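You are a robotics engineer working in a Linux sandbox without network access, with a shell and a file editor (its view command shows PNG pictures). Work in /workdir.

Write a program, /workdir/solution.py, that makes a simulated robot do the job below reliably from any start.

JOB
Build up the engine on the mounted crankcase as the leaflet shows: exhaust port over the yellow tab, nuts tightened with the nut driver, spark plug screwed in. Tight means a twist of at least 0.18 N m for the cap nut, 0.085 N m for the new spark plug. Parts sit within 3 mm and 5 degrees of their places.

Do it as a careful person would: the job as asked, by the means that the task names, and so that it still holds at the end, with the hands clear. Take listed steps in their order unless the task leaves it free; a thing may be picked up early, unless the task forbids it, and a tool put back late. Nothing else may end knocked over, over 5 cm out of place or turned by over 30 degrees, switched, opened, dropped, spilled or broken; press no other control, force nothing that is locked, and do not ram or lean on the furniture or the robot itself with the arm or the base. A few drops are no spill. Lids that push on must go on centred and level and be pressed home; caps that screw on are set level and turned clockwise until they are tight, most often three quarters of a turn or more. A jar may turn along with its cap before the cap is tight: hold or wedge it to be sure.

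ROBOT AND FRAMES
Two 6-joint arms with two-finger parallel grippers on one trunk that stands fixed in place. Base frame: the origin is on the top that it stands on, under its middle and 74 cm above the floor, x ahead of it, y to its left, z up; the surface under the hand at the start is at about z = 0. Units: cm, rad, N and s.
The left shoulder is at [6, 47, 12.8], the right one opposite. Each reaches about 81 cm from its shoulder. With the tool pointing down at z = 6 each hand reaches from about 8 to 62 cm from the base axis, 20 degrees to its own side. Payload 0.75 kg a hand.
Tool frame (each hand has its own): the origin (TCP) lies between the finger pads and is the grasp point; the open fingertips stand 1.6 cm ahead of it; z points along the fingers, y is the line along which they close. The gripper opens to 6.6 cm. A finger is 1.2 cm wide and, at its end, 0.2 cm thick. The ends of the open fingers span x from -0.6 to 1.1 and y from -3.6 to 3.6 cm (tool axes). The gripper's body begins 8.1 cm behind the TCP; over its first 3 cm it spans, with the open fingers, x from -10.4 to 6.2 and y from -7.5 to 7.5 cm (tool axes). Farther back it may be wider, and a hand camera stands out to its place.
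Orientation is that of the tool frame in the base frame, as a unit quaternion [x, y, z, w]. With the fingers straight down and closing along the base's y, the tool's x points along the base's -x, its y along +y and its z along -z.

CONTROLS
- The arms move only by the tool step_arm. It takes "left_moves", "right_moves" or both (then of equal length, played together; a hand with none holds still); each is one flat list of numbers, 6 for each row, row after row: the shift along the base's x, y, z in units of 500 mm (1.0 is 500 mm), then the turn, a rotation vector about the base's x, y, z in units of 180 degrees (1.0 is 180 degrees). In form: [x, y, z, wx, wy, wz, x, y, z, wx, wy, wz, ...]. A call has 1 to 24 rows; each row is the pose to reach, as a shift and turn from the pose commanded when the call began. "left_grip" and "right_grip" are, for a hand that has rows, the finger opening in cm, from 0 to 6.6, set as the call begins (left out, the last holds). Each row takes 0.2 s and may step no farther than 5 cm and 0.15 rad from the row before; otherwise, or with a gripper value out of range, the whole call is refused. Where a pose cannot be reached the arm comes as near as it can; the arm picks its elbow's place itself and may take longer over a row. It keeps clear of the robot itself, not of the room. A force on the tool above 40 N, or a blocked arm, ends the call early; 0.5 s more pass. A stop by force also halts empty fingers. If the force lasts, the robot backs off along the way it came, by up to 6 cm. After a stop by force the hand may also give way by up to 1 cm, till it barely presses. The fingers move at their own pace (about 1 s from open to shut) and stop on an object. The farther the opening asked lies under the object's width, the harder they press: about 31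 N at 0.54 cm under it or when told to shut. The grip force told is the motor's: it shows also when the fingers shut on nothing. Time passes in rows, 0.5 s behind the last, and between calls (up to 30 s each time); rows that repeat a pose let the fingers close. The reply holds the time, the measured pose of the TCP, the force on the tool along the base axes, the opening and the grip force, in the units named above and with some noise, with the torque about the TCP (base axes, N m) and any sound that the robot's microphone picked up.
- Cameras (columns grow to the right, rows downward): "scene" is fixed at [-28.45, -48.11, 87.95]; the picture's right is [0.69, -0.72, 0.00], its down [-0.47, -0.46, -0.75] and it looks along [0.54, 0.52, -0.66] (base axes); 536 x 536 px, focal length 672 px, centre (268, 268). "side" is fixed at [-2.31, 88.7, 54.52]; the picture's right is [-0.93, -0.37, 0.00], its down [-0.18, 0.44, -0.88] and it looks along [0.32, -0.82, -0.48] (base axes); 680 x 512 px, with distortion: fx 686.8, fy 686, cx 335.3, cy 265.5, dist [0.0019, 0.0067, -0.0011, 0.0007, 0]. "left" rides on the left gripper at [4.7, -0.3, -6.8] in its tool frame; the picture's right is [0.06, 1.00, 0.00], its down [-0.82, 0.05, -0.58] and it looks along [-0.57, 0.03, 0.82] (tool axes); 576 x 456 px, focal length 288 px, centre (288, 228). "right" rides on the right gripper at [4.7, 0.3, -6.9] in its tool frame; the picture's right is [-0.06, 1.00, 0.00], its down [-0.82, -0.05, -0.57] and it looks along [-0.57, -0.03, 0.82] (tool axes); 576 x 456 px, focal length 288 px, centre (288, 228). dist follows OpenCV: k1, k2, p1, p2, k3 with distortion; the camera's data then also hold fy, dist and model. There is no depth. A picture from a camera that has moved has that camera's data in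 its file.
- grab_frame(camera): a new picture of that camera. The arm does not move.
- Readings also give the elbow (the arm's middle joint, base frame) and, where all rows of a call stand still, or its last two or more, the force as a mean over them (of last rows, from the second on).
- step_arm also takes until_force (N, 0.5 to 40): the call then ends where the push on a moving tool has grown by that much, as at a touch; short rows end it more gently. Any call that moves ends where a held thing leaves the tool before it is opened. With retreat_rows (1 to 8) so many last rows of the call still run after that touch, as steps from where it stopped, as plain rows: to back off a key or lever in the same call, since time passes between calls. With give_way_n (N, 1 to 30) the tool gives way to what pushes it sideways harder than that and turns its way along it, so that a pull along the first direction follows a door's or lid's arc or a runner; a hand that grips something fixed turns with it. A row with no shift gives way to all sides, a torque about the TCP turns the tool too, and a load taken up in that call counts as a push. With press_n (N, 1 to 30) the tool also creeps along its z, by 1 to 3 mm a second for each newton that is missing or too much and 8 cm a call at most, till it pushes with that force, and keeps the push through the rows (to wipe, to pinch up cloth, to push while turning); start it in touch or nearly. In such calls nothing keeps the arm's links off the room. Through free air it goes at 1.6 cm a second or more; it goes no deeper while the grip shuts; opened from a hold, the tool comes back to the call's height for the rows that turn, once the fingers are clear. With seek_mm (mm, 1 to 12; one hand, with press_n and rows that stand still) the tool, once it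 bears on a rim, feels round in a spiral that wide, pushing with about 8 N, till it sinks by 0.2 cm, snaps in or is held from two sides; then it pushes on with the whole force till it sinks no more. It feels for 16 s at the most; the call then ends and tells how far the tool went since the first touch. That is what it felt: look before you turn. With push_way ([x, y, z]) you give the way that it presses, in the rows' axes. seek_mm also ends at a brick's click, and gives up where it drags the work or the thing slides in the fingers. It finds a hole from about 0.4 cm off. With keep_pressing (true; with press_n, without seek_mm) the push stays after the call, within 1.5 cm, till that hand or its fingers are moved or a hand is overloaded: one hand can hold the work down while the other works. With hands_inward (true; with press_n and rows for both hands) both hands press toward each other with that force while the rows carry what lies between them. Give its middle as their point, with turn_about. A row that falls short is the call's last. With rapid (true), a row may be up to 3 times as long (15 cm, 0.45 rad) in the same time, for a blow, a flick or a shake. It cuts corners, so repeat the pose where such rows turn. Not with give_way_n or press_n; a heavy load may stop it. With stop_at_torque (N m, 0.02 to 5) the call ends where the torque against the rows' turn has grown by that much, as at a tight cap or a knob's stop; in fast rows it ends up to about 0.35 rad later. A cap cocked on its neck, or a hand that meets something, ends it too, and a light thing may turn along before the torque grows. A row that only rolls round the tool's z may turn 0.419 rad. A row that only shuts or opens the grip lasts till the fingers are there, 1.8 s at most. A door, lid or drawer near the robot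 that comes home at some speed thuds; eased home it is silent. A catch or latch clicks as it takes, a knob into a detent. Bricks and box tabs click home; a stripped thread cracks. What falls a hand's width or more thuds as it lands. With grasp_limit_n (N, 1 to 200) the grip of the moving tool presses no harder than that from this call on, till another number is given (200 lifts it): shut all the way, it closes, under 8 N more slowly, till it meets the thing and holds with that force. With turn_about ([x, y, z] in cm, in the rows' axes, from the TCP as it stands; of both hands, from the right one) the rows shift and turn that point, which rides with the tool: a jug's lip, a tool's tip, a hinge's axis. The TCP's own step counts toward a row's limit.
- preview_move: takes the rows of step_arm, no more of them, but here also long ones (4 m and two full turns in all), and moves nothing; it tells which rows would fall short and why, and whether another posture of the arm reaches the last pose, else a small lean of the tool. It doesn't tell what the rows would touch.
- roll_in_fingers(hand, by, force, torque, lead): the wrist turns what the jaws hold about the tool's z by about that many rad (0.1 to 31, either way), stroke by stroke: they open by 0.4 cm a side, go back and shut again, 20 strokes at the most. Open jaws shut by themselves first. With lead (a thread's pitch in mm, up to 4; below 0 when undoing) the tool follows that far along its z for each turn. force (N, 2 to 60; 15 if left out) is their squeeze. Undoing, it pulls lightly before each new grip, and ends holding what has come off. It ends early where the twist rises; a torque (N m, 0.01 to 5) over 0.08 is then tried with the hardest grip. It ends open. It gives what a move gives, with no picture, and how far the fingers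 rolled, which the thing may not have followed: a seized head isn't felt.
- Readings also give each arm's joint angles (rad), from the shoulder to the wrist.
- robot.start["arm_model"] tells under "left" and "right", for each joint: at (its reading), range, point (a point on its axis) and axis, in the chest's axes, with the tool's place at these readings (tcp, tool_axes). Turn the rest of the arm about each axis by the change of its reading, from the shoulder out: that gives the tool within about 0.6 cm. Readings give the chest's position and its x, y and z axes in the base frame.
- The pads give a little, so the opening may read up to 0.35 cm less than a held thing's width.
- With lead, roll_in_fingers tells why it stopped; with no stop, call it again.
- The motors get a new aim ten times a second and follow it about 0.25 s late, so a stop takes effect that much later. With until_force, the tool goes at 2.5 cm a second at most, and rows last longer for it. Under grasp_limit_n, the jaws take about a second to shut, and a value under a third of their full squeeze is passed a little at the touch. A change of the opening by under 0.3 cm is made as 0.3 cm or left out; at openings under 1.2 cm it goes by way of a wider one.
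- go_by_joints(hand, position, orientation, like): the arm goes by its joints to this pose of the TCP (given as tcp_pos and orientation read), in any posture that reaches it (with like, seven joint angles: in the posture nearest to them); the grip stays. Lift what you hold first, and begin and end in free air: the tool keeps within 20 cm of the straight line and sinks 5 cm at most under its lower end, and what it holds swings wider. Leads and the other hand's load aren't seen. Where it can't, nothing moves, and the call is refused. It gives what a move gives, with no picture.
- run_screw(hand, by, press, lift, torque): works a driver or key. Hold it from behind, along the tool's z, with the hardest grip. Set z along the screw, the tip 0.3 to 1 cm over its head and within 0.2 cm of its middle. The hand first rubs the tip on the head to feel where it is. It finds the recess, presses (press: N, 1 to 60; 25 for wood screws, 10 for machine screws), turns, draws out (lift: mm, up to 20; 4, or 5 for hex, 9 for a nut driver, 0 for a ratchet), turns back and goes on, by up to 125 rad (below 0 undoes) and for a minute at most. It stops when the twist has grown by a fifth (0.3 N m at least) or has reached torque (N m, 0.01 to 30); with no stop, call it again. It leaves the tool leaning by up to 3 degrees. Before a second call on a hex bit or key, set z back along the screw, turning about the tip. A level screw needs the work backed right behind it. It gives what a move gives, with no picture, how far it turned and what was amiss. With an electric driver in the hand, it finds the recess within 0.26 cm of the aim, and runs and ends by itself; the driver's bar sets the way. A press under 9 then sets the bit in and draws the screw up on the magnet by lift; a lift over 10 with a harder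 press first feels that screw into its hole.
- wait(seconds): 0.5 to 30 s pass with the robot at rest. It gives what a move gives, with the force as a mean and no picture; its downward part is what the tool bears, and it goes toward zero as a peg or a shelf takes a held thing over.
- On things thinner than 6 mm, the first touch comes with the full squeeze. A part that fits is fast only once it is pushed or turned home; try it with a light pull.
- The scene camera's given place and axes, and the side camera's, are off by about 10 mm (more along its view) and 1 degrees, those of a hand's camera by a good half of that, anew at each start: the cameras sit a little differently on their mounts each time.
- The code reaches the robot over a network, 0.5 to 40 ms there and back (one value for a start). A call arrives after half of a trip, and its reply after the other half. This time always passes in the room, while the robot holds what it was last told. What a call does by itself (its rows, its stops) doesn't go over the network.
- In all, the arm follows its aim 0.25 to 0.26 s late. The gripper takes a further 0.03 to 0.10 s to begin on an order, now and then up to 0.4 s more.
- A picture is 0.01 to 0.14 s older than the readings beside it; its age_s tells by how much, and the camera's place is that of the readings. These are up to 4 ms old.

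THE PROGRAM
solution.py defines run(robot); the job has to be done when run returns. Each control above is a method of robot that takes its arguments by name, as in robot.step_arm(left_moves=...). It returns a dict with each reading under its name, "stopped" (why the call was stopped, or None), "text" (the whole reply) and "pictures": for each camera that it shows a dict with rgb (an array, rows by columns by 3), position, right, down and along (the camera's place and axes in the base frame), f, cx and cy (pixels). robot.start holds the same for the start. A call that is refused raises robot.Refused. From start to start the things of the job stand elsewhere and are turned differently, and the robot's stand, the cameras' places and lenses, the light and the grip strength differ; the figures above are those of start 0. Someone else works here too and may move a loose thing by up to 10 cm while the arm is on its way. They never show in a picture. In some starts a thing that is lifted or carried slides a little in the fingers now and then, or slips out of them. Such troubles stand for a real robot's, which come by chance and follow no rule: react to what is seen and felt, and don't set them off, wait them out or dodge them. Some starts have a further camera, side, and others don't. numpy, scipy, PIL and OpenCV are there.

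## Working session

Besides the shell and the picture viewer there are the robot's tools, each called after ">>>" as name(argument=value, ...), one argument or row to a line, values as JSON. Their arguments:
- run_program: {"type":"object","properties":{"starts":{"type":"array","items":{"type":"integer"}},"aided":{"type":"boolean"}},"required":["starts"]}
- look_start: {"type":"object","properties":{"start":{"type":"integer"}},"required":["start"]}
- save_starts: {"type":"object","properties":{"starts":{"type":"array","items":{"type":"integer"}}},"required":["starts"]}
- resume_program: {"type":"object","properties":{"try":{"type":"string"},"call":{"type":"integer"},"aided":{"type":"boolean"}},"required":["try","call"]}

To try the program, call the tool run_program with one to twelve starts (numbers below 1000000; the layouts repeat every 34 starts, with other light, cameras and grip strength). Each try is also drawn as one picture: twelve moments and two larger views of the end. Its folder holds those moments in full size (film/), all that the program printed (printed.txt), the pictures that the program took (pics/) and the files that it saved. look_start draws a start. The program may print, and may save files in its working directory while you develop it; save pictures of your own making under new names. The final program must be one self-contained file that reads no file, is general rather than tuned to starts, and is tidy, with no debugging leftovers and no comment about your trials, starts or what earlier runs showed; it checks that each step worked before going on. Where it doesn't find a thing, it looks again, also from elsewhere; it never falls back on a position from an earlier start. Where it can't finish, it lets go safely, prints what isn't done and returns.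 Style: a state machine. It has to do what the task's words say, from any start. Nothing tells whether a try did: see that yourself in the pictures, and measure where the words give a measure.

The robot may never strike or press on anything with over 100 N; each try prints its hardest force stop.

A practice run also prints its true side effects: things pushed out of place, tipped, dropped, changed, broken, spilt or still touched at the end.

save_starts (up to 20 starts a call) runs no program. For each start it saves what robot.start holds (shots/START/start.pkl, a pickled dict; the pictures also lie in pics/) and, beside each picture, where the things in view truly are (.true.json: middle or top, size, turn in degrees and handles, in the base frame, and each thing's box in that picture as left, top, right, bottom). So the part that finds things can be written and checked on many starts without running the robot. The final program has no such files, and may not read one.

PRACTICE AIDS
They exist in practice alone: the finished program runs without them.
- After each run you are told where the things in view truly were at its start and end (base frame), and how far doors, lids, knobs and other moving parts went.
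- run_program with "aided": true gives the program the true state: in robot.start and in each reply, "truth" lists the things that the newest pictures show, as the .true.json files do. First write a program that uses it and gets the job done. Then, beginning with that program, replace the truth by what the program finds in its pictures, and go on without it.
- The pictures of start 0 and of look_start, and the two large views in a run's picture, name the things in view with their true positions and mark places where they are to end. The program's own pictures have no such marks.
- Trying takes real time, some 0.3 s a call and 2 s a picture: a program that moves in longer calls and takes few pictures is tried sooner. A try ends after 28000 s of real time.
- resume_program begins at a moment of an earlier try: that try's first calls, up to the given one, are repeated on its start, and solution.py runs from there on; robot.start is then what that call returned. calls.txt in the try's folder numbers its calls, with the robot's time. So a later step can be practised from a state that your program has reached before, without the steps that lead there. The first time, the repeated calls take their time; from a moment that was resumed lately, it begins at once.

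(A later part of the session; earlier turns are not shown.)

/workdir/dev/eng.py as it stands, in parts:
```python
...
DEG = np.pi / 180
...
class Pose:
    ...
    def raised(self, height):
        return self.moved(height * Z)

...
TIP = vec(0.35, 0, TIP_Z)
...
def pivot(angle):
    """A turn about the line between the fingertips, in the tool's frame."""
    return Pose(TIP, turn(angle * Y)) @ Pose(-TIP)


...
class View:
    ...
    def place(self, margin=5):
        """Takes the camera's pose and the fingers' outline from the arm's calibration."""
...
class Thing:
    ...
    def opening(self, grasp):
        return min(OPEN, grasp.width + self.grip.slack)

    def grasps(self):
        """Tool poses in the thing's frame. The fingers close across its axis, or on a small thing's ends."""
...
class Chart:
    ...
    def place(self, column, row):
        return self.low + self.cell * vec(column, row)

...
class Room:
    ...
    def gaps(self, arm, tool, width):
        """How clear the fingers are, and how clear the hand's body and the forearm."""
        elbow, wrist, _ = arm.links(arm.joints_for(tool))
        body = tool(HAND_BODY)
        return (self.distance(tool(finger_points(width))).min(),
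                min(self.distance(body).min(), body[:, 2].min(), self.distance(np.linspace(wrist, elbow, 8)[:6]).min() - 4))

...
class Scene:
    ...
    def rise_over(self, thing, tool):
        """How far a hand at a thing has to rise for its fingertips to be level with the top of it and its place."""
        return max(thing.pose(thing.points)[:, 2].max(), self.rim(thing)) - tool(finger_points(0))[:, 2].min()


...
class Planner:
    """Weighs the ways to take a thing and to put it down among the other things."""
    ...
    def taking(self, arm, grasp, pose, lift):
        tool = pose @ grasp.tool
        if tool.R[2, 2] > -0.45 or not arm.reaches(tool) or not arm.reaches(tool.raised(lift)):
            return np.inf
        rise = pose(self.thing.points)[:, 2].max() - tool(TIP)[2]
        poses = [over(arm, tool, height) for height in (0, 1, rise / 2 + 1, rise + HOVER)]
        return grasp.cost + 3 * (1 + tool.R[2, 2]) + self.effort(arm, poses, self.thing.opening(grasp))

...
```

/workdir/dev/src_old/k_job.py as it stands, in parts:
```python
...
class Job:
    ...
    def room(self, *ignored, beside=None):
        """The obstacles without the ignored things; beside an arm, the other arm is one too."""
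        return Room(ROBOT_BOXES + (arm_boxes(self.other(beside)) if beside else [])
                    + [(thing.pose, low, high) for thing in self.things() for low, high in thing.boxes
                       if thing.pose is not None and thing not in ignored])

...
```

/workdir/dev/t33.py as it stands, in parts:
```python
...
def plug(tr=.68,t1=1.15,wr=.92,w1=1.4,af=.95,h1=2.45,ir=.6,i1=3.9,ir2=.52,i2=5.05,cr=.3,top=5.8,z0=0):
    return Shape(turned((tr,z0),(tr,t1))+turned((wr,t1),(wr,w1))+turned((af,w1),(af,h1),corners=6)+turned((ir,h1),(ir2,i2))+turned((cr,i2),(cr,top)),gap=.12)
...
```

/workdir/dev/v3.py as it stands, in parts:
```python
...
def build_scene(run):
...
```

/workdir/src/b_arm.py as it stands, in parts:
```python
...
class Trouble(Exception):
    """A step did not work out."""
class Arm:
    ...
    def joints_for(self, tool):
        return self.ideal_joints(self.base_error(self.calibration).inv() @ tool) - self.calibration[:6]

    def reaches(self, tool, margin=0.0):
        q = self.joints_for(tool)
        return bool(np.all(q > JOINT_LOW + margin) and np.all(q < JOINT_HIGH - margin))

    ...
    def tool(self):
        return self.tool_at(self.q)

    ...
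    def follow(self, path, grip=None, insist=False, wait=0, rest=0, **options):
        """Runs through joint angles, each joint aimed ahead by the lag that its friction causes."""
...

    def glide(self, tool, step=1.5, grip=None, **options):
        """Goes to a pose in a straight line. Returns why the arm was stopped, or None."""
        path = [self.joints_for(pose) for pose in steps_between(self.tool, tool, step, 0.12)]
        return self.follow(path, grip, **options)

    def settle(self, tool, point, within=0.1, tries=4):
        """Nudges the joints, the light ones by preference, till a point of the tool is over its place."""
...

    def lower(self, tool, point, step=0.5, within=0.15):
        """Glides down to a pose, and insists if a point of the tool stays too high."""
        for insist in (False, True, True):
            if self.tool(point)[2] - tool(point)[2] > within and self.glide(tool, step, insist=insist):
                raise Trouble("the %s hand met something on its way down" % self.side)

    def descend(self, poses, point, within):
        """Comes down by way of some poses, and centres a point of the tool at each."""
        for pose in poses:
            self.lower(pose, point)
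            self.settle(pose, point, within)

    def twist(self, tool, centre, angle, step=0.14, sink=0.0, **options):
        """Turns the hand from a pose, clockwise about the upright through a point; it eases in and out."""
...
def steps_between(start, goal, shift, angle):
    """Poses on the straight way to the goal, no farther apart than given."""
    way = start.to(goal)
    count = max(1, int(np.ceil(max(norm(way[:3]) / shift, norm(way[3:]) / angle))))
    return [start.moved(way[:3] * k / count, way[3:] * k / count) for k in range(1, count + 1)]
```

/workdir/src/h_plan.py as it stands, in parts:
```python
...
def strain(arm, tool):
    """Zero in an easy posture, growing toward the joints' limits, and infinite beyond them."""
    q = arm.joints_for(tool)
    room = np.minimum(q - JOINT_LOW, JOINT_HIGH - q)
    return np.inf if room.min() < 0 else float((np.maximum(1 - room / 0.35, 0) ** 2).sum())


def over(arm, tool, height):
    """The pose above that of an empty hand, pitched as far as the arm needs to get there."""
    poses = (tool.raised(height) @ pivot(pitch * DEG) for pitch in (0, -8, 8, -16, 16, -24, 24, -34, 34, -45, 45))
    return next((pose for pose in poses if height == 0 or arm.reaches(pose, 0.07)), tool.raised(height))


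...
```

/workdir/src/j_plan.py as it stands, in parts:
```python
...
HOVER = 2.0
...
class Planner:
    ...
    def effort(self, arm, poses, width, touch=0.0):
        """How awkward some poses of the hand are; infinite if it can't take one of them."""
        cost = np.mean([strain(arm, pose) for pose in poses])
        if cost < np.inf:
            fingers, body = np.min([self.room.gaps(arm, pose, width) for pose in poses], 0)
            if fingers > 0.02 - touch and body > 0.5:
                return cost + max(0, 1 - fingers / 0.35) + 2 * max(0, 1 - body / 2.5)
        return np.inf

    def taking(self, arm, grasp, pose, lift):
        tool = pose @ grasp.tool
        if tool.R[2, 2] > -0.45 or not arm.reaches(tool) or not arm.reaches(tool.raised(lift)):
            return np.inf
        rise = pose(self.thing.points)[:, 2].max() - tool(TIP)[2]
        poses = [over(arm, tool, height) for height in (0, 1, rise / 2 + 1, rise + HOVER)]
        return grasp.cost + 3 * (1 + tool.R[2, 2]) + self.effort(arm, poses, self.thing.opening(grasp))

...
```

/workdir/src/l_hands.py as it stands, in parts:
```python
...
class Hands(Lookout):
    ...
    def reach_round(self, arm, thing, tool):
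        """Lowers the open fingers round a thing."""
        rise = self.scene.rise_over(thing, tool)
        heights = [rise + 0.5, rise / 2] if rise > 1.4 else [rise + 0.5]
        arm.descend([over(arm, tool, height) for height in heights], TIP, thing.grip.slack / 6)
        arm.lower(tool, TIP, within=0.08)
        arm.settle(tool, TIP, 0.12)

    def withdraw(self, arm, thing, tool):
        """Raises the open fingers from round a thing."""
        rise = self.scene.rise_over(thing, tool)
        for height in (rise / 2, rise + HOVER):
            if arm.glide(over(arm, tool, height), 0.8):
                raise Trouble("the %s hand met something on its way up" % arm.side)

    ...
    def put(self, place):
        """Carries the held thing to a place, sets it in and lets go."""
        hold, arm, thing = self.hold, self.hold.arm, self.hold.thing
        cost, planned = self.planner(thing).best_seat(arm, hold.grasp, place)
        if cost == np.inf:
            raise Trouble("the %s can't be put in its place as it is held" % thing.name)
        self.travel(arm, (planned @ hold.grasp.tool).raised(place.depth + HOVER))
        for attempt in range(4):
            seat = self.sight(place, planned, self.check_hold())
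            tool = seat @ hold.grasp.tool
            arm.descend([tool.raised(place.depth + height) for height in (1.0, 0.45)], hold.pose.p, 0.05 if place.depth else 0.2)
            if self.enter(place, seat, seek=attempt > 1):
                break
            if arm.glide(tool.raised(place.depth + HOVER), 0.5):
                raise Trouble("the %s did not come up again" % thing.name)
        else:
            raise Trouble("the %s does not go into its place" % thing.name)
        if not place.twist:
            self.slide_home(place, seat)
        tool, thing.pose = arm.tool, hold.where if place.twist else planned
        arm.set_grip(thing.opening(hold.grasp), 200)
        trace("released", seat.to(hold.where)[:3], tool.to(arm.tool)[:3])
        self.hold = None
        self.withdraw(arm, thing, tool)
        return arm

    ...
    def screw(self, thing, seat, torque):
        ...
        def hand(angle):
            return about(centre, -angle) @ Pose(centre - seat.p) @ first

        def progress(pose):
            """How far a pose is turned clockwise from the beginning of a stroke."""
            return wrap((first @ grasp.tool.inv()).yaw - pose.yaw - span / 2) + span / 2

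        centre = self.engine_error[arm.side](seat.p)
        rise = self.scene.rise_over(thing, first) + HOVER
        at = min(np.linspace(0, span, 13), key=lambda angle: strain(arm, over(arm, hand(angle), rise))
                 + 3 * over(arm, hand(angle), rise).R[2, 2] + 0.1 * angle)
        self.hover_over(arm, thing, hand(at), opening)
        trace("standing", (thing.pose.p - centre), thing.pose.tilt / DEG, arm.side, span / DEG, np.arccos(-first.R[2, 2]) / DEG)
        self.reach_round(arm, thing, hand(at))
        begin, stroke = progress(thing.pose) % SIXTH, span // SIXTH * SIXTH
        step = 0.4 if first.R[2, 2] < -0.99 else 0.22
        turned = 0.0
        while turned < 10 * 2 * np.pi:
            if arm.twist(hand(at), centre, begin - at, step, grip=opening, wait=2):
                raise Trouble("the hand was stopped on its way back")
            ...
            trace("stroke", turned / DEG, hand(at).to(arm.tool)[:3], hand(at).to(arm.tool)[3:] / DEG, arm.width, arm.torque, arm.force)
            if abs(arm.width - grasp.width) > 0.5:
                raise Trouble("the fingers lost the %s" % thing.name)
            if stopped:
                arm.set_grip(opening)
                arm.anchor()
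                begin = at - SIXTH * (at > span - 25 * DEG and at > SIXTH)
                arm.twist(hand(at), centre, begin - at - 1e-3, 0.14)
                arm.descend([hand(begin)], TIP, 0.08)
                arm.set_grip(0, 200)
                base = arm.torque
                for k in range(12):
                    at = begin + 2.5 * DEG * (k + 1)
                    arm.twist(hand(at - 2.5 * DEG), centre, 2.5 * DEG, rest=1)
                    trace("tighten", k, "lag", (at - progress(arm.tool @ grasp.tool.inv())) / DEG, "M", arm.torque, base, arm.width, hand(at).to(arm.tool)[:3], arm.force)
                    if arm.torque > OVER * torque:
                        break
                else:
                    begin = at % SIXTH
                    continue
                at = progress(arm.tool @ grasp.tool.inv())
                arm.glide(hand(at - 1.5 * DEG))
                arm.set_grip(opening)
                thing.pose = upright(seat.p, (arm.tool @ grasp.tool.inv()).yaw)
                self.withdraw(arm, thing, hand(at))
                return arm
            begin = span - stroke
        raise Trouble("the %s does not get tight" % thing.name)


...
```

```bash
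cd /workdir; cat src/m_job.py dev/y1.py dev/harness.py dev/fake.py
```

```text
# ----------------------------------------------------------------------------- the job

# A step puts a thing in a place. With a torque it is then screwed down, by so much travel, till it is that tight.
Step = collections.namedtuple("Step", "words thing place torque travel", defaults=(0.0, 0.0))
LEAD_IN, NUT_TORQUE, PLUG_TORQUE, TRIES = 0.25, 0.18, 0.085, 7


def leaflet_steps(scene):
    steps = []
    for part, height, count in ((scene.gaskets[0], DECK, 4), (scene.barrel, BARREL_SEAT, 1),
                                (scene.gaskets[1], HEAD_SEAT - GASKET, 4), (scene.head, HEAD_SEAT, 4)):
        steps.append(Step("fit the " + part.name, part, Place(scene.crankcase, seats_round(height * Z, count), STUD_TOP - height)))
    for nut, stud in zip(scene.nuts, STUDS):
        place = Place(scene.crankcase, seats_round(np.r_[stud, STUD_TOP - LEAD_IN], 24), LEAD_IN + 0.05, 45 * DEG)
        steps.append(Step("start " + nut.name, nut, place))
    for nut in scene.nuts:
        place = Place(nut, seats_round(0 * Z, 6), NUT, 60 * DEG)
        steps.append(Step("tighten " + nut.name, scene.driver, place, NUT_TORQUE, STUD_TOP - LEAD_IN - NUT_SEAT))
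    steps.append(Step("put the driver back", scene.driver, Place(scene.stand, seats_round(STAND_FLOOR * Z, 6), STAND_TOP - STAND_FLOOR)))
    place = Place(scene.head, seats_round((HEAD - LEAD_IN) * Z, 24), LEAD_IN + 0.05, 45 * DEG)
    return steps + [Step("screw in the spark plug", scene.plug, place, PLUG_TORQUE, PLUG_THREAD - LEAD_IN)]


class Job:
    """The state machine: each state is a method that returns the next state."""

    def __init__(self, robot):
        self.hands, self.refused = Hands(robot), robot.Refused
        self.scene = self.hands.scene
        self.steps = leaflet_steps(self.scene)
        self.target, self.failures, self.tight = None, 0, False

    @property
    def step(self):
        return self.steps[0]

    def run(self, state):
        while state:
            trace("==", state.__name__, self.steps and self.step.words)
            try:
                state = state()
            except (Trouble, self.refused) as trouble:
                print("Trouble: %s." % trouble)
                trace("TROUBLE", trouble)
                self.failures += 1
                state = self.recover if self.failures < TRIES else self.give_up if self.failures < TRIES + 2 else self.report

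    def survey(self):
        self.hands.survey()
        self.hands.measure_crankcase()
        return self.find

    def find(self):
        thing = self.step.thing
        return self.decide if thing.pose is not None and self.hands.inspect(thing) else self.search

    def search(self):
        self.hands.search(self.step.thing)
        return self.decide

    def decide(self):
        """The thing has just been seen: is it in its place, and tight?"""
        thing, place = self.step.thing, self.step.place
        seat = min(place.seats(), key=lambda seat: norm(seat.to(thing.pose)[3:]))
        miss = seat.to(thing.pose)
        trace("off seat", miss[:3], miss[3:] / DEG)
        if norm(miss[:2]) > 0.6 or not -0.5 - self.step.travel < miss[2] < 0.45 or thing.pose.tilt > 7 * DEG \
                or (not place.twist and thing is not self.scene.driver and abs(miss[5]) > 8 * DEG):
            return self.take
        if self.step.torque and not self.tight:
            return self.screw
        thing.pose = upright(seat.p - self.step.travel * Z, thing.pose.yaw if thing.turns == 6 else seat.yaw)
        if thing is self.scene.driver and self.step.torque:
            place.base.pose = thing.pose
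        return self.advance

    def advance(self):
        done = self.steps.pop(0)
        print("Done: %s." % done.words)
        self.failures, self.tight = 0, False
        if not self.steps:
            return self.finish
        return self.decide if self.step.thing is done.thing else self.find

    def take(self):
        thing, place = self.step.thing, self.step.place
        planner, lift = self.hands.planner(thing), self.scene.lift_for(thing)
        plan, self.target = planner.transfer(thing.pose, place, lift), place
        if plan is None:
            self.failures += 1
            plan = planner.relay(thing.pose, place, lift) if self.failures < TRIES else None
            if plan is None:
                raise Trouble("no hand can take the %s as it lies" % thing.name)
            self.target = Place(None, [plan.seat])
        trace("plan", plan.arm.side, plan.cost, plan.grasp.width, plan.grasp.cost, "tilts", *(np.arccos(-(p @ plan.grasp.tool).R[2, 2]) / DEG for p in (thing.pose, plan.seat)), self.target is place)
        self.hands.take(thing, plan.arm, plan.grasp)
        return self.put

    def put(self):
        arm = self.hands.put(self.target)
        return self.check(arm) if self.target is self.step.place else self.find

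    def check(self, arm):
        return self.decide if self.hands.confirm(self.step.thing, [arm.look()], 0.2, 0.3, 0.03) else self.find

    def screw(self):
        step = self.step
        arm = self.hands.screw(step.thing, step.place.seats()[0].raised(-step.travel), step.torque)
        self.tight = True
        return self.check(arm)

    def recover(self):
        hands = self.hands
        for arm in hands.arms:
            arm.anchor()
        if not hands.engine_error:
            return self.survey
        if hands.still_holds():
            hands.check_hold()
            return self.put if self.failures % 2 else self.set_down
        if hands.hold:
            hands.hold.thing.pose, hands.hold = upright(hands.hold.where.p * (1, 1, 0)), None
            return self.search
        return self.find

    def set_down(self):
        """Puts the held thing on the table, to take it anew."""
        hold = self.hands.hold
        planner = self.hands.planner(hold.thing)
        for place in planner.free_places(hold.where.p):
            if planner.best_seat(hold.arm, hold.grasp, place)[0] < np.inf:
                self.target = place
                return self.put
        raise Trouble("there is no place to set down the %s" % hold.thing.name)

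    def give_up(self):
        for arm in self.hands.arms:
            arm.anchor()
        if self.hands.still_holds():
            self.set_down()
            self.hands.put(self.target)
        return self.finish

    def finish(self):
        for arm in self.hands.arms:
            self.hands.park(arm)
        return self.report

    def report(self):
        print("Not done: %s." % "; ".join(step.words for step in self.steps) if self.steps else "The engine is built.")


def run(robot):
    job = Job(robot)
    job.run(job.survey)
"""the whole job under the harness"""
from harness import *
import glob
KEY={'base gasket':'base gasket','barrel':'barrel','head gasket':'head gasket','head':'cylinder head','spark plug':'plug','nut driver':'teal'}
def hook(E,job,rob):
    look=E.Arm.look
    def l(s):
        v=look(s)
        if job.steps and job.hands.engine_error:
            th=job.step.thing; key=KEY.get(th.name,'cap nut'); h=job.hands.hold; p=h.where if h else th.pose
            T=[t for t in getattr(rob,'last_truth',[]) if key in t['name']]
            if p is not None and T:
                t=min(T,key=lambda t:E.norm(np.array(t['centre'])-p(th.centre)))
                rob.trace('   truth',t['centre'],t['foot_top_z'],'yaw',t['yaw'],'tilt',t.get('tilt'),'mine',p(th.centre))
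            else: rob.trace('   look')
        return v
    E.Arm.look=l
    adv=E.Job.advance; find=E.Job.find
    def advance(s):
        nxt=adv(s); snap(s,rob,'%d'%(14-len(s.steps)),nxt.__name__); return nxt
    E.Job.advance=advance
    sv=E.Job.survey
    def survey(s):
        nxt=sv(s); pickle.dump(strip(s,rob),open('views.pkl','wb')) if False else None; s.hands.views=[]; snap(s,rob,'0','find'); return nxt
    E.Job.survey=survey
def snap(job,rob,name,state):
    for a in job.hands.arms: a.robot=None
    r,job.refused=job.refused,None
    try: pickle.dump((job,rob.n,state),open(f'snap_{name}.pkl','wb'))
    finally:
        job.refused=r
        for a in job.hands.arms: a.robot=rob
    rob.trace('SNAP',name,'call',rob.n,'real %.0f'%(time.time()-rob.t0))
def start(robot,resume=None):
    E=load_module()
    if resume:
        job,n,state=pickle.load(open(resume,'rb')); rob=Proxy(robot,n); job.refused=robot.Refused
        for a in job.hands.arms: a.robot=rob
        fresh=E.Scene()
        for a,b in zip(job.scene.things,fresh.things):
            pose=a.pose; a.__dict__.update(b.__dict__); a.pose=pose
        job.steps=E.leaflet_steps(job.scene)[-len(job.steps):]
    else:
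        rob=Proxy(robot); job=E.Job(rob); state='survey'
    E.trace=rob.trace; record_moves(E); hook(E,job,rob)
    return E,job,rob,state
def run(robot):
    E,job,rob,state=start(robot)
    try: job.run(getattr(job,state))
    except Exception: rob.trace(traceback.format_exc()); raise
"""development harness: call counting, tracing, snapshots"""
import sys,os,pickle,time,importlib.util,traceback,json,gzip
import numpy as np
np.set_printoptions(suppress=True,linewidth=200,precision=2)
sys.path[:0]=['/workdir','/workdir/dev']
class Proxy:
    def __init__(s,robot,n=0): s._r=robot; s.start=robot.start; s.Refused=robot.Refused; s.n=n; s.truth={}; s.t=robot.start.get('time',0); s.f=open('log.txt','w'); s.note(robot.start); s.t0=time.time()
    def note(s,o):
        s.t=o.get('time',s.t)
        if o.get('truth'): s.last_truth=o['truth']
    def __getattr__(s,name):
        fn=getattr(s._r,name)
        def call(**a):
            s.n+=1; o=fn(**a); s.note(o)
            if name not in('step_arm','grab_frame','go_by_joints') or o.get('stopped') or 'press_n' in a:
                extra=[l for l in o['text'].split('\n') if not l.startswith(('left','right','chest','time'))]
                s.trace('  >',name,{k:v for k,v in a.items() if 'moves' not in k},'|',o.get('stopped'),'|',' '.join(extra)[:400])
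            elif 'sound' in o['text']: s.trace('  > sound',[l for l in o['text'].split('\n') if 'sound' in l])
            return o
        return call
    def trace(s,*a):
        print('[%d %.0fs]'%(s.n,s.t),*[round(float(x),3) if isinstance(x,(float,np.floating)) else x for x in a],file=s.f,flush=True)
def load_module():
    import build,types
    m=types.ModuleType('eng'); sys.modules['eng']=m; src=build.source(); open('eng_used.py','w').write(src); exec(compile(src,os.path.abspath('eng_used.py'),'exec'),m.__dict__); return m
def snapshot(job,rob,name):
    for a in job.arms: a.robot=None
    try: pickle.dump((job,rob.n),open(f'snap_{name}.pkl','wb'))
    finally:
        for a in job.arms: a.robot=rob
    rob.trace('SNAP',name,'call',rob.n,'real %.0f'%(time.time()-rob.t0))
def restore(robot,path):
    job,n=pickle.load(open(path,'rb')); rob=Proxy(robot,n)
    for a in job.arms: a.robot=rob
    return job,rob
def start_number(): return int(os.getcwd().split('start')[-1].split('_')[0].split('/')[0])
def true_things(n):
    import glob
    T={}
    for f in glob.glob(f'/workdir/shots/{n%34}/pics/*.true.json'):
        for t in json.load(open(f))['things']: T[t['name'],tuple(t['centre'])]=t
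    return list(T.values())

def record_moves(E):
    """log each play for the friction model"""
    play=E.Arm.play; f=open('moves.pkl','wb')
    def p(s,aims,grip=None,**o):
        q0=s.q.copy(); a0=s.ideal_joints(s.aim); r=play(s,aims,grip,**o)
        pickle.dump(dict(side=s.side,n=s.robot.n,q0=q0,a0=a0,aims=np.array([s.ideal_joints(a) for a in aims]),q=s.q.copy(),stop=r,opt=o,grip=grip,width=s.width,force=s.force,moment=s.reply[s.side+'_moment']),f); f.flush(); return r
    E.Arm.play=p
"""kinematic mock of the robot, to shake out the code paths"""
from v3 import *
class Refused(Exception): pass
class Fake:
    Refused=Refused
    def __init__(s,arms):
        s.A={a.side:a for a in arms}; s.t=0; s.n=0; s.w={'left':6.6,'right':6.6}; s.job=None; s.strokes=0; s.M=0
        s.aim={k:Pose((30,47*(1 if k=='left' else -1),32),pointing_down(0)) for k in s.A}; s.q={k:a.ideal_joints(s.aim[k]) for k,a in s.A.items()}; s.start=s.reply(); s.start['pictures']={k:s.pic(k) for k in s.A}; s.low=99
    def pic(s,k):
        c=s.A[k].ideal_pose(s.q[k])@s.A[k].mount
        return dict(rgb=np.zeros((456,576,3),np.uint8),position=c.p,right=c.R[:,0],down=c.R[:,1],along=c.R[:,2])
    def reply(s,stop=None):
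        o=dict(stopped=stop,text='',time=s.t)
        for k,a in s.A.items():
            q=s.q[k]; o.update({k+'_joint angles':np.insert(q,2,0),k+'_tcp_pos':a.ideal_pose(q).p,k+'_width':s.w[k],k+'_moment':[0,0,s.M],k+'_wrist_force':[0,0,0]})
        return o
    def goto(s,k,aim):
        a=s.A[k]; want=a.ideal_joints(aim); lo,hi=a.lag_band(s.q[k]); s.q[k]=np.clip(s.q[k],want-hi,want-lo); s.aim[k]=aim
        if np.any(want<JOINT_LOW-.12) or np.any(want>JOINT_HIGH+.12) or norm(a.ideal_pose(want).p-aim.p)>.05: print('   out of reach',k,want,s.job.step.words)
    def grab_frame(s,camera): s.t+=.3; return dict(pictures={camera:s.pic(camera)})
    def go_by_joints(s,hand,position,orientation,like): s.goto(hand,Pose(position,Rotation.from_quat(orientation).as_matrix())); s.t+=1; return s.reply()
    def step_arm(s,**a):
        k='left' if 'left_moves' in a else 'right'; rows=np.reshape(a[k+'_moves'],(-1,6))*vec(50,50,50,np.pi,np.pi,np.pi); base=last=s.aim[k]; m=3 if a.get('rapid') else 1; s.n+=1
        assert 1<=len(rows)<=24
        if k+'_grip' in a: s.w[k]=a[k+'_grip'] or s.want-.05; s.M=0 if a[k+'_grip'] else s.M
        if a.get('grasp_limit_n')==200 and a.get(k+'_grip')==0: s.M=.5
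        for i,r in enumerate(rows):
            p=base.moved(r[:3],r[3:]); d=last.to(p); last=p; s.t+=.2
            if norm(d[:3])>5*m or norm(d[3:])>.15*m: raise Refused('row too long')
            if norm(s.A[k].ideal_joints(p)-s.A[k].ideal_joints(s.aim[k]))>.7: print('   jump',s.job.step.words,s.A[k].ideal_joints(p),s.A[k].ideal_joints(s.aim[k]))
            s.goto(k,p)
            if 'stop_at_torque' in a and i>3 and s.turn(d[5]): return s.reply('torque')
        s.t+=.5; return s.reply()
    def turn(s,a):
        s.strokes-=a
        if s.strokes>36: s.strokes=0; return True
def go(run,verbose=False):
    sc,arms=build_scene(run)
    for a in arms: a.friction=FRICTION_LAG.copy(); a.bias=np.zeros(3)
    rob=Fake(arms); job=rob.job=Job(rob); H=job.hands
    for a,b in zip(H.arms,arms): a.calibration=b.calibration; a.mount=b.mount
    for a,b in zip(job.scene.things,sc.things): a.pose=b.pose
    H.engine_error={'left':Pose(),'right':Pose()}
    op=Thing.opening
    def opening(s,g): rob.want=g.width; return op(s,g)
    Thing.opening=opening
    tk=Hands.take
    def take(s,th,arm,g): rob.want=g.width; return tk(s,th,arm,g)
    saved=(E.fit_outline,Scene.locate,Scene.tint,E.hollow_end,Hands.resists_pull)
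    E.fit_outline=lambda v,s,p,*a:Fit(p,.8,100); Scene.locate=lambda s,th,c,n=3:Fit(th.pose,.8,100); Scene.tint=lambda *a:1; E.hollow_end=lambda *a:1; Hands.resists_pull=lambda s:True
    L=[]; E.trace=(lambda *a:print('%.0f'%rob.t,*a)) if verbose else (lambda *a:L.append(a))
    E.print=lambda *a:print('  ',*a) if not a[0].startswith('Done') else None
    t0=time.time(); job.run(job.find); print(run,'sim %.0f calls %d cpu %.0f'%(rob.t,rob.n,time.time()-t0),flush=True)
    E.fit_outline,Scene.locate,Scene.tint,E.hollow_end,Hands.resists_pull=saved; Thing.opening=op
if __name__=='__main__':
    for run in RUNS[int(sys.argv[1]):int(sys.argv[2])]: go(run,len(sys.argv)>3)
```

```bash
cd /workdir; python3 - <<'EOF'
import re
def sub(path,a,b,n=1):
    s=open(path).read(); assert s.count(a)>=1,(path,a); open(path,'w').write(s.replace(a,b) if n==0 else s.replace(a,b,n))
sub('src/b_arm.py','''    def glide(self, tool, step=1.5, grip=None, **options):
        """Goes to a pose in a straight line. Returns why the arm was stopped, or None."""
        path = [self.joints_for(pose) for pose in steps_between(self.tool, tool, step, 0.12)]
        return self.follow(path, grip, **options)
''','''    def glide(self, tool, step=1.5, via=(), **options):
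        """Goes to a pose in straight lines. Returns why the arm was stopped, or None."""
        corners = [self.tool, *via, tool]
        return self.follow([self.joints_for(pose) for start, end in zip(corners, corners[1:])
                            for pose in steps_between(start, end, step, 0.12)], **options)
''')
sub('src/b_arm.py','''    def lower(self, tool, point, step=0.5, within=0.15):
        """Glides down to a pose, and insists if a point of the tool stays too high."""
        for insist in (False, True, True):
            if self.tool(point)[2] - tool(point)[2] > within and self.glide(tool, step, insist=insist):
                raise Trouble("the %s hand met something on its way down" % self.side)

    def descend(self, poses, point, within):
        """Comes down by way of some poses, and centres a point of the tool at each."""
        for pose in poses:
            self.lower(pose, point)
            self.settle(pose, point, within)
''','''    def lower(self, tool, point, within, via=()):
        """Glides down to a pose, insists if a point of the tool stays too high, and centres that point."""
        for insist in (False, True, True):
            if self.tool(point)[2] - tool(point)[2] > 0.1 and self.glide(tool, 0.55, () if insist else via, insist=insist):
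                raise Trouble("the %s hand met something on its way down" % self.side)
        self.settle(tool, point, within)
''')
sub('src/h_plan.py','''    poses = (tool.raised(height) @ pivot(pitch * DEG) for pitch in (0, -8, 8, -16, 16, -24, 24, -34, 34, -45, 45))
    return next((pose for pose in poses if height == 0 or arm.reaches(pose, 0.07)), tool.raised(height))
''','''    poses = (tool.raised(height) @ pivot(way * pitch * DEG) for pitch in range(0, 49, 4) for way in (-1, 1))
    return next((pose for pose in poses if height == 0 or arm.reaches(pose, 0.07)), tool.raised(height))


def column(arm, tool, start, end, gap=0.55):
    """The poses of an empty hand on its way from one height above a pose to another."""
    return [over(arm, tool, height) for height in np.linspace(start, end, 2 + int(abs(end - start) / gap))[1:]]
''')
s=open('src/h_plan.py').read().replace('def column(','def shaft('); open('src/h_plan.py','w').write(s)
sub('src/j_plan.py','''        cost = np.mean([strain(arm, pose) for pose in poses])
        if cost < np.inf:
''','''        cost = np.mean([strain(arm, pose) for pose in poses])
        if cost < np.inf and np.all(abs(np.diff([arm.joints_for(pose) for pose in poses], axis=0)) < 1.2):
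''')
sub('src/j_plan.py','''        poses = [over(arm, tool, height) for height in (0, 1, rise / 2 + 1, rise + HOVER)]
''','''        poses = [tool.raised(lift)] + [over(arm, tool, height) for height in (0, 1, rise / 2 + 1, rise + HOVER)]
''')
sub('src/j_plan.py','''        if tool.R[2, 2] > -0.45 or not arm.reaches(tool) or not arm.reaches(tool.raised(lift)):''','''        if tool.R[2, 2] > -0.45 or not arm.reaches(tool):''')
sub('src/l_hands.py','''        heights = [rise + 0.5, rise / 2] if rise > 1.4 else [rise + 0.5]
        arm.descend([over(arm, tool, height) for height in heights], TIP, thing.grip.slack / 6)
        arm.lower(tool, TIP, within=0.08)
        arm.settle(tool, TIP, 0.12)
''','''        heights = [rise + HOVER, rise + 0.5] + [rise / 2] * (1.4 < rise < 5) + [0]
        for start, end in zip(heights, heights[1:]):
            *via, pose = shaft(arm, tool, start, end)
            arm.lower(pose, TIP, thing.grip.slack / 6 if end else 0.12, via)
''')
s=open('src/l_hands.py').read().replace("[rise / 2] * (1.4 < rise < 5)","[rise / 2] * int(1.4 < rise < 5)"); open('src/l_hands.py','w').write(s)
sub('src/l_hands.py','''        rise = self.scene.rise_over(thing, tool)
        for height in (rise / 2, rise + HOVER):
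            if arm.glide(over(arm, tool, height), 0.8):
                raise Trouble("the %s hand met something on its way up" % arm.side)
''','''        *via, pose = shaft(arm, tool, 0, self.scene.rise_over(thing, tool) + HOVER, 0.8)
        if arm.glide(pose, 1.2, via):
            raise Trouble("the %s hand met something on its way up" % arm.side)
''')
sub('src/l_hands.py','''            arm.descend([tool.raised(place.depth + height) for height in (1.0, 0.45)], hold.pose.p, 0.05 if place.depth else 0.2)
''','''            for height in (1.0, 0.45):
                arm.lower(tool.raised(place.depth + height), hold.pose.p, 0.05 if place.depth else 0.2)
''')
sub('src/l_hands.py','''arm.descend([hand(begin)], TIP, 0.08)''','''arm.lower(hand(begin), TIP, 0.08)''')
sub('src/l_hands.py','''        at = min(np.linspace(0, span, 13), key=lambda angle: strain(arm, over(arm, hand(angle), rise))
                 + 3 * over(arm, hand(angle), rise).R[2, 2] + 0.1 * angle)
''','''        at = gate = min(np.linspace(0, span, 13), key=lambda angle: 0.1 * angle + max(
            strain(arm, pose) + 3 * pose.R[2, 2] for pose in shaft(arm, hand(angle), 0, rise, 2.5)))
''')
sub('src/l_hands.py','''                self.withdraw(arm, thing, hand(at))
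''','''                arm.twist(hand(at), centre, gate - at + 1e-3, step)
                self.withdraw(arm, thing, hand(gate))
''')
EOF
grep -n "descend\|\.glide(\|\.lower(" src/*.py; sed -i 's/s.job.step.words/s.job.steps and s.job.step.words/g' dev/fake.py; python3 build.py; cd dev; cat v3.py | head -40; (timeout 280 python3 fake.py 0 9 > o1.txt 2>&1 &) ; timeout 280 python3 fake.py 9 18 > o2.txt 2>&1; cat o1.txt o2.txt | cut -c1-150 | awk '{k=$1 $2 $3 $(NF-1) $NF; if(k!=p) print; p=k}'
```

```text
src/b_arm.py:189:            if self.tool(point)[2] - tool(point)[2] > 0.1 and self.glide(tool, 0.55, () if insist else via, insist=insist):
src/l_hands.py:27:            arm.lower(pose, TIP, thing.grip.slack / 6 if end else 0.12, via)
src/l_hands.py:32:        if arm.glide(pose, 1.2, via):
src/l_hands.py:46:        if arm.glide(arm.tool.raised(lift), 0.7):
src/l_hands.py:108:                arm.lower(tool.raised(place.depth + height), hold.pose.p, 0.05 if place.depth else 0.2)
src/l_hands.py:111:            if arm.glide(tool.raised(place.depth + HOVER), 0.5):
src/l_hands.py:131:        stopped = arm.glide(tool, 0.3, rest=1)
src/l_hands.py:148:        arm.glide(low.raised(0.8), 0.4, rest=1)
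src/l_hands.py:152:            arm.glide(low, 0.4)
src/l_hands.py:161:            if arm.glide(tool.raised(height), 0.5):
src/l_hands.py:164:                arm.glide(tool.raised(height), 0.5, insist=True, rest=1)
src/l_hands.py:209:                arm.lower(hand(begin), TIP, 0.08)
src/l_hands.py:222:                arm.glide(hand(at - 1.5 * DEG))
from data import *
def build_scene(run):
    n=int(run.split('t')[-1]); old=U(open(f'scene_{run}.pkl','rb')).load(); sc=Scene()
    for a,b in zip(sc.things,old.things): a.pose=b.pose
    job=load(run,'close' if run in RUNS[:15] else 'survey')
    for th,L in getattr(job,'close',{}).items():
        if th.name!='cap nut' or not L: continue
        nut=min(sc.nuts,key=lambda n:norm(n.pose.p-th.pose.p)); lead=nut.pose.p; r=nut.rests; nut.rests=[r[round(th.truth['tilt']/90)]]
        f=sc.locate(nut,Chart(L,lead[:2]-2.2,lead[:2]+2.2,.05),2); nut.rests=r
        if f: nut.pose=f.pose
    return sc,job.arms
def show(name,sc,arms,th,pl,lift):
    t0=time.time(); P=Planner(sc,arms,th); p=P.transfer(th.pose,pl,lift); tag=''
    if not p: p=P.relay(th.pose,pl,lift); tag='RELAY '
    if not p: return f'{name} NONE {time.time()-t0:.0f}s'
    a=th.pose@p.grasp.tool; b=p.seat@p.grasp.tool; ang=lambda t:np.sign(t.R[2,0]+1e-3)*np.arccos(-t.R[2,2])/DEG
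    return f'{name} {tag}{p.arm.side[0]} {p.cost:.1f} {ang(a):.0f}>{ang(b):.0f} g{p.grasp.cost:.1f} {time.time()-t0:.0f}s'
if __name__=='__main__':
  for run in RUNS[int(sys.argv[1]):int(sys.argv[2])]:
    sc,arms=build_scene(run); out=[]; c=sc.crankcase
    for th,z,k in((sc.gaskets[0],DECK+.45,4),(sc.barrel,BARREL_SEAT,1),(sc.gaskets[1],HEAD_SEAT+.3,4),(sc.head,HEAD_SEAT,4)):
        pl=Place(c,seats_round(z*Z,k),STUD_TOP-z); out.append(show(th.name[:6],sc,arms,th,pl,2)); th.pose=pl.seats()[0]
    for nut,s in zip(sc.nuts,STUDS):
        pl=Place(c,seats_round(np.r_[s,STUD_TOP-.25],24),.3,60*DEG); out.append(show('N'+'ULD'[round(nut.pose.tilt/1.57)],sc,arms,nut,pl,2)); nut.pose=pl.seats()[0]
    for nut in sc.nuts:
        pl=Place(nut,seats_round(0*Z,6),1.45,60*DEG); out.append(show('D',sc,arms,sc.driver,pl,3.5)); sc.driver.pose=pl.seats()[0]
        s=Planner(sc,arms,sc.driver).strokes(sc.driver.pose.raised(-.65)); out[-1]+=f' [{s[0].side[0]} {s[2]/DEG:.0f} {np.arccos(-s[1].R[2,2])/DEG:.0f}]'; nut.pose=nut.pose.raised(-.65); sc.driver.pose=sc.driver.pose.raised(-.65)
    pl=Place(sc.stand,seats_round(STAND_FLOOR*Z,6),2.4); out.append(show('back',sc,arms,sc.driver,pl,2.6)); sc.driver.pose=pl.seats()[0]
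    pl=Place(sc.head,seats_round((HEAD-.25)*Z,24),.3,60*DEG); out.append(show('P',sc,arms,sc.plug,pl,2))
    s=Planner(sc,arms,sc.plug).strokes(pl.seats()[0].raised(-.85)); out[-1]+=f' [{s[0].side[0]} {s[2]/DEG:.0f} {np.arccos(-s[1].R[2,2])/DEG:.0f}]'
    print(run[9:],*out,sep=' | ',flush=True)
   The engine is built.
016_start2 sim 959 calls 416 cpu 26
   The engine is built.
016_start4 sim 958 calls 411 cpu 29
   The engine is built.
016_start8 sim 901 calls 395 cpu 26
   The engine is built.
016_start11 sim 878 calls 387 cpu 25
   The engine is built.
016_start14 sim 1167 calls 494 cpu 41
   jump start cap nut 3 [1.2  0.21 2.1  1.42 0.26 1.53] [1.18 0.23 2.17 2.05 0.32 0.88]
   jump start cap nut 3 [1.22 0.2  2.02 0.78 0.32 2.17] [1.2  0.21 2.1  1.42 0.26 1.53]
   The engine is built.
016_start23 sim 1146 calls 486 cpu 40
   The engine is built.
016_start25 sim 1020 calls 451 cpu 33
   The engine is built.
016_start26 sim 921 calls 413 cpu 26
   The engine is built.
016_start27 sim 958 calls 411 cpu 22
   The engine is built.
016_start30 sim 942 calls 417 cpu 34
   The engine is built.
016_start31 sim 899 calls 396 cpu 28
   Trouble: no hand can take the cap nut 4 as it lies.
   Not done: start cap nut 4; tighten cap nut 1; tighten cap nut 2; tighten cap nut 3; tighten cap nut 4; put the driver back; screw in the spark plug
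016_start32 sim 568 calls 281 cpu 102
   The engine is built.
011_start1 sim 1115 calls 464 cpu 26
   The engine is built.
011_start10 sim 882 calls 390 cpu 27
   The engine is built.
011_start13 sim 884 calls 391 cpu 25
   out of reach right [ 1.05  0.62  0.21  0.32  2.27 -1.36] tighten cap nut 4
   The engine is built.
011_start22 sim 908 calls 397 cpu 27
```

```bash
cd /workdir/dev; cat > v5.py <<'EOF'
from v3 import *
sc,arms=build_scene('016_start32'); c=sc.crankcase
for th,z in((sc.gaskets[0],DECK),(sc.barrel,BARREL_SEAT),(sc.gaskets[1],HEAD_SEAT-.15),(sc.head,HEAD_SEAT)): th.pose=c.pose.raised(z)
for n in sc.nuts: print(n.pose.p,n.pose.tilt/DEG)
print(c.pose.p,c.pose.yaw/DEG,sc.board.pose.p,sc.board.pose.yaw/DEG, sc.plug.pose.p, sc.stand.pose.p, sc.leaflet.pose.p,sc.leaflet.pose.yaw/DEG)
nut=sc.nuts[3]; P=Planner(sc,arms,nut)
for arm in arms:
  for g in nut.grasps():
    tool=nut.pose@g.tool
    if tool.R[2,2]<-.45 and arm.reaches(tool) and g.cost<.1:
        rise = nut.pose(nut.points)[:, 2].max() - tool(TIP)[2]
        poses=[tool.raised(2)] + [over(arm, tool, height) for height in (0, 1, rise / 2 + 1, rise + HOVER)]
        print(arm.side,np.arccos(-tool.R[2,2])/DEG,g.width,g.cost,P.taking(arm,g,nut.pose,2),np.min([P.room.gaps(arm,p,nut.opening(g)) for p in poses],0),arm.joints_for(tool))
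EOF
python3 v5.py 2>&1 | head -70
```

```text
[ 44.56 -11.77   0.06] 0.0036076697170706372
[ 19.06 -17.39  -0.  ] 6.334056861476793e-05
[ 26.44 -12.86   0.08] 0.041388303595723694
[18.94  3.15  1.42] 179.99199871200994
[27.19 -3.21 -0.06] 0.02832018388852637 [ 31.09 -30.26  -0.03] -90.03507396462297 [ 31.52 -15.81   0.94] [ 38.37 -49.69  -0.01] [56.79 -5.61  0.12] -90.07036776733088
left 15.00043974319212 1.3 0.0 inf [ 0.3  -0.08] [ 1.4   0.57  1.47 -0.27  1.23 -1.02]
left 30.000438629211484 1.3 0.0 2.328760395842741 [0.2  0.61] [ 1.5   0.68  1.36 -0.47  1.42 -0.89]
left 45.00043822145775 1.3 0.0 inf [ 0.15 -0.41] [ 1.57  0.81  1.23 -0.64  1.62 -0.82]
left 60.00043798603894 1.3 0.0 inf [ 0.13 -2.79] [ 1.62  0.96  1.09 -0.8   1.82 -0.81]
left 59.99956265714502 1.3 0.0 inf [-0.95 -1.38] [ 0.88  0.64  1.74  1.12  1.26 -2.33]
left 44.9995628925695 1.3 0.0 inf [-1.17 -1.28] [ 0.96  0.54  1.74  0.9   1.1  -2.11]
left 29.999563300340263 1.3 0.0 inf [-0.62 -1.22] [ 1.06  0.48  1.71  0.61  1.01 -1.83]
left 14.999564414413891 1.3 0.0 inf [-1.13 -1.07] [ 1.18  0.46  1.66  0.29  1.   -1.52]
left 0.008001287990046275 1.3 0.0 inf [-0.08 -0.93] [ 1.3   0.5   1.58 -0.02  1.08 -1.23]
left 14.993300510904296 1.3 0.0 1.038633880753187 [0.3  1.52] [ 1.39  0.4   1.76 -0.31  0.85 -2.01]
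left 29.993300176825006 1.3 0.0 1.0001626072623275 [0.2  2.27] [ 1.5   0.38  1.9  -0.74  0.74 -1.56]
left 44.9933000545826 1.3 0.0 2.402185418070111 [0.15 1.32] [ 1.6   0.41  2.   -1.2   0.79 -1.06]
left 59.99329998401542 1.3 0.0 inf [ 0.13 -2.79] [ 1.68  0.51  2.05 -1.53  0.98 -0.69]
left 45.00670027928327 1.3 0.0 inf [-0.81 -3.09] [ 1.09  0.96  0.93  0.45  1.9  -2.48]
left 30.006700401447596 1.3 0.0 inf [-0.35 -2.72] [ 1.14  0.77  1.18  0.31  1.62 -2.49]
left 15.00670073510023 1.3 0.0 inf [ 0.23 -1.28] [ 1.21  0.61  1.4   0.17  1.34 -2.43]
left 0.008001287990046275 1.3 0.0 inf [ 0.42 -0.52] [ 1.29  0.49  1.59 -0.02  1.07 -2.28]
left 14.992862649133748 1.3 0.0 inf [-0.03  1.27] [1.26 0.35 1.86 0.07 0.69 2.86]
left 29.99286242081579 1.3 0.0 1.2955763974864607 [0.2  3.38] [1.23 0.27 2.08 0.41 0.32 2.51]
left 44.992862337274076 1.3 0.0 inf [0.15 1.2 ] [1.19 0.27 2.27 2.19 0.26 0.71]
left 59.99286228904819 1.3 0.0 inf [ 0.13 -2.79] [1.16 0.36 2.39 2.67 0.69 0.2 ]
left 14.999564414413891 1.3 0.0 inf [-1.07 -1.12] [1.16 0.46 1.67 0.29 0.99 1.61]
left 29.999563300340263 1.3 0.0 inf [-0.89 -1.19] [1.05 0.48 1.72 0.61 1.   1.29]
left 44.9995628925695 1.3 0.0 inf [-1.06 -1.35] [0.95 0.55 1.74 0.9  1.1  1.01]
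left 59.99956265714502 1.3 0.0 inf [-1.07 -2.79] [0.87 0.65 1.74 1.12 1.26 0.8 ]
left 60.00043798603894 1.3 0.0 inf [ 0.14 -1.44] [ 1.61  0.95  1.11 -0.81  1.82  2.33]
left 45.00043822145775 1.3 0.0 2.138108797675528 [0.15 1.63] [ 1.56  0.8   1.24 -0.64  1.62  2.31]
left 30.000438629211484 1.3 0.0 1.6332407113730314 [0.21 1.46] [ 1.48  0.66  1.37 -0.47  1.42  2.24]
left 15.00043974319212 1.3 0.0 inf [ 0.3  -0.57] [ 1.39  0.56  1.49 -0.27  1.23  2.11]
left 0.008001287990046275 1.3 0.0 inf [-0.3  -1.06] [ 1.28  0.49  1.59 -0.02  1.08  1.89]
left 15.00670073510023 1.3 0.0 inf [-0.1  -2.23] [1.2  0.63 1.37 0.17 1.35 0.71]
left 30.006700401447596 1.3 0.0 inf [-0.72 -2.84] [1.13 0.79 1.15 0.31 1.63 0.65]
left 45.00670027928327 1.3 0.0 inf [-1.17 -3.27] [1.08 0.98 0.89 0.45 1.91 0.66]
left 59.99329998401542 1.3 0.0 inf [ 0.14 -0.33] [ 1.68  0.49  2.05 -1.53  0.97  2.43]
left 44.9933000545826 1.3 0.0 1.5904881898555883 [0.15 2.31] [ 1.59  0.4   1.99 -1.19  0.79  2.05]
left 29.993300176825006 1.3 0.0 0.8032381379739377 [0.21 2.8 ] [ 1.49  0.38  1.89 -0.72  0.74  1.55]
left 14.993300510904296 1.3 0.0 inf [ 0.3  -0.42] [ 1.38  0.41  1.74 -0.3   0.86  1.12]
left 0.008001287990046275 1.3 0.0 inf [ 0.42 -2.43] [ 1.28  0.5   1.57 -0.02  1.08  0.85]
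left 15.007138202380702 1.3 0.0 inf [-0.18 -1.75] [ 1.31  0.68  1.27 -0.06  1.46 -0.16]
left 30.007137974373357 1.3 0.0 inf [-0.45 -2.26] [ 1.33  0.91  0.91 -0.1   1.85 -0.16]
left 29.99286242081579 1.3 0.0 1.2629294312509693 [0.21 2.44] [ 1.23  0.28  2.06  0.38  0.33 -0.59]
left 14.992862649133748 1.3 0.0 inf [-0.06  1.13] [ 1.26  0.36  1.83  0.07  0.71 -0.28]
left 0.008001287990046275 1.3 0.0 inf [-0.19  0.67] [ 1.29  0.5   1.56 -0.02  1.09 -0.19]
right 15.00043974319212 1.3 0.0 inf [ 0.3  -0.08] [ 1.38  0.55  1.51 -0.18  0.9  -2.23]
right 30.000438629211484 1.3 0.0 2.328760395842741 [0.2  0.61] [ 1.47  0.49  1.7  -0.59  0.69 -1.84]
right 45.00043822145775 1.3 0.0 inf [ 0.15 -0.41] [ 1.55  0.49  1.84 -1.15  0.65 -1.26]
right 60.00043798603894 1.3 0.0 inf [ 0.13 -2.79] [ 1.61  0.56  1.92 -1.61  0.82 -0.78]
right 14.999564414413891 1.3 0.0 inf [-1.13 -1.07] [ 1.25  0.85  0.95  0.21  1.55 -2.52]
right 0.008001287990046275 1.3 0.0 inf [-0.08 -0.93] [ 1.31  0.67  1.26  0.05  1.2  -2.44]
right 14.993300510904296 1.3 0.0 1.038633880753187 [0.3  1.52] [ 1.41  0.74  1.16 -0.21  1.32 -1.21]
right 29.993300176825006 1.3 0.0 1.000412921915409 [0.2  2.27] [ 1.5   0.83  1.06 -0.44  1.46 -1.09]
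right 44.9933000545826 1.3 0.0 2.5148175021011823 [0.15 1.32] [ 1.57  0.96  0.94 -0.64  1.63 -1.03]
right 59.99329998401542 1.3 0.0 inf [ 0.13 -2.79] [ 1.63  1.11  0.79 -0.85  1.8  -1.03]
right 60.00670020874213 1.3 0.0 inf [-1.16 -2.51] [ 0.95  0.85  1.3   1.09  1.42 -2.16]
right 45.00670027928327 1.3 0.0 inf [-0.81 -2.27] [ 1.02  0.75  1.32  0.87  1.29 -2.01]
right 30.006700401447596 1.3 0.0 inf [-0.35 -2.32] [ 1.1   0.69  1.32  0.62  1.2  -1.82]
right 15.00670073510023 1.3 0.0 inf [ 0.23 -1.28] [ 1.21  0.66  1.29  0.33  1.17 -1.6 ]
right 0.008001287990046275 1.3 0.0 inf [ 0.42 -0.52] [ 1.31  0.68  1.24  0.05  1.21 -1.39]
right 14.992862649133748 1.3 0.0 inf [-0.03  1.27] [ 1.34  0.93  0.8  -0.03  1.65 -0.31]
right 60.00713784268156 1.3 0.0 inf [-0.49 -1.84] [ 1.13  0.46  2.11  2.32  0.59 -2.64]
right 45.007137890888494 1.3 0.0 inf [-0.42 -2.66] [ 1.17  0.41  1.97  1.54  0.32 -1.83]
right 30.007137974373357 1.3 0.0 inf [-0.24 -2.39] [ 1.22  0.44  1.78  0.51  0.48 -0.79]
right 15.007138202380702 1.3 0.0 inf [-0.28 -1.08] [ 1.27  0.53  1.53  0.18  0.83 -0.46]
right 0.008001287990046275 1.3 0.0 inf [-0.16  0.67] [ 1.31  0.69  1.22  0.05  1.22 -0.34]
right 14.999564414413891 1.3 0.0 inf [-1.07 -1.12] [1.24 0.88 0.9  0.2  1.57 0.62]
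```

```bash
cd /workdir/dev; timeout 280 python3 fake.py 11 12 v 2>&1 | grep -v "miss\|confirm\|in hand\|anchor" | tail -50 | cut -c1-170
```

```text
320 == decide start cap nut 4
320 off seat [-14.28   5.4  -15.84] [ 109.47 -142.6     0.01]
320 == take start cap nut 4
320 plan left 0.1091669053781179 1.3 0.0 tilts 0.0 0.0 False
335 gripped 1.25 1.3 [ 0. -0.  0.]
337 == put start cap nut 4
349 released [-0.   -0.   -0.15] [-0.  0. -0.]
350 == find start cap nut 4
368 == decide start cap nut 4
368 off seat [-17.28   2.4  -15.84] [ 109.47 -142.6     0.01]
368 == take start cap nut 4
368 plan left 0.10916690537812035 1.3 0.0 tilts 0.0 0.0 False
386 gripped 1.25 1.3 [ 0.  0. -0.]
387 == put start cap nut 4
400 released [ 0.   -0.   -0.15] [-0.  0. -0.]
401 == find start cap nut 4
415 == decide start cap nut 4
415 off seat [-14.28   5.4  -15.84] [ 109.47 -142.6     0.01]
415 == take start cap nut 4
415 plan left 0.1091669053781179 1.3 0.0 tilts 0.0 0.0 False
431 gripped 1.25 1.3 [ 0.  0. -0.]
432 == put start cap nut 4
444 released [-0.   -0.   -0.15] [-0.  0. -0.]
445 == find start cap nut 4
463 == decide start cap nut 4
463 off seat [-17.28   2.4  -15.84] [ 109.47 -142.6     0.01]
463 == take start cap nut 4
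463 plan left 0.10916690537812035 1.3 0.0 tilts 0.0 0.0 False
481 gripped 1.25 1.3 [ 0.  0. -0.]
483 == put start cap nut 4
495 released [ 0.   -0.   -0.15] [-0.  0. -0.]
496 == find start cap nut 4
511 == decide start cap nut 4
511 off seat [-14.28   5.4  -15.84] [ 109.47 -142.6     0.01]
511 == take start cap nut 4
511 plan left 0.1091669053781179 1.3 0.0 tilts 0.0 0.0 False
526 gripped 1.25 1.3 [ 0.  0. -0.]
527 == put start cap nut 4
539 released [-0.   -0.   -0.15] [-0.  0. -0.]
541 == find start cap nut 4
558 == decide start cap nut 4
558 off seat [-17.28   2.4  -15.84] [ 109.47 -142.6     0.01]
558 == take start cap nut 4
   Trouble: no hand can take the cap nut 4 as it lies.
558 TROUBLE no hand can take the cap nut 4 as it lies
558 == give_up start cap nut 4
560 == finish start cap nut 4
568 == report start cap nut 4
   Not done: start cap nut 4; tighten cap nut 1; tighten cap nut 2; tighten cap nut 3; tighten cap nut 4; put the driver back; screw in the spark plug.
016_start32 sim 568 calls 281 cpu 94
```

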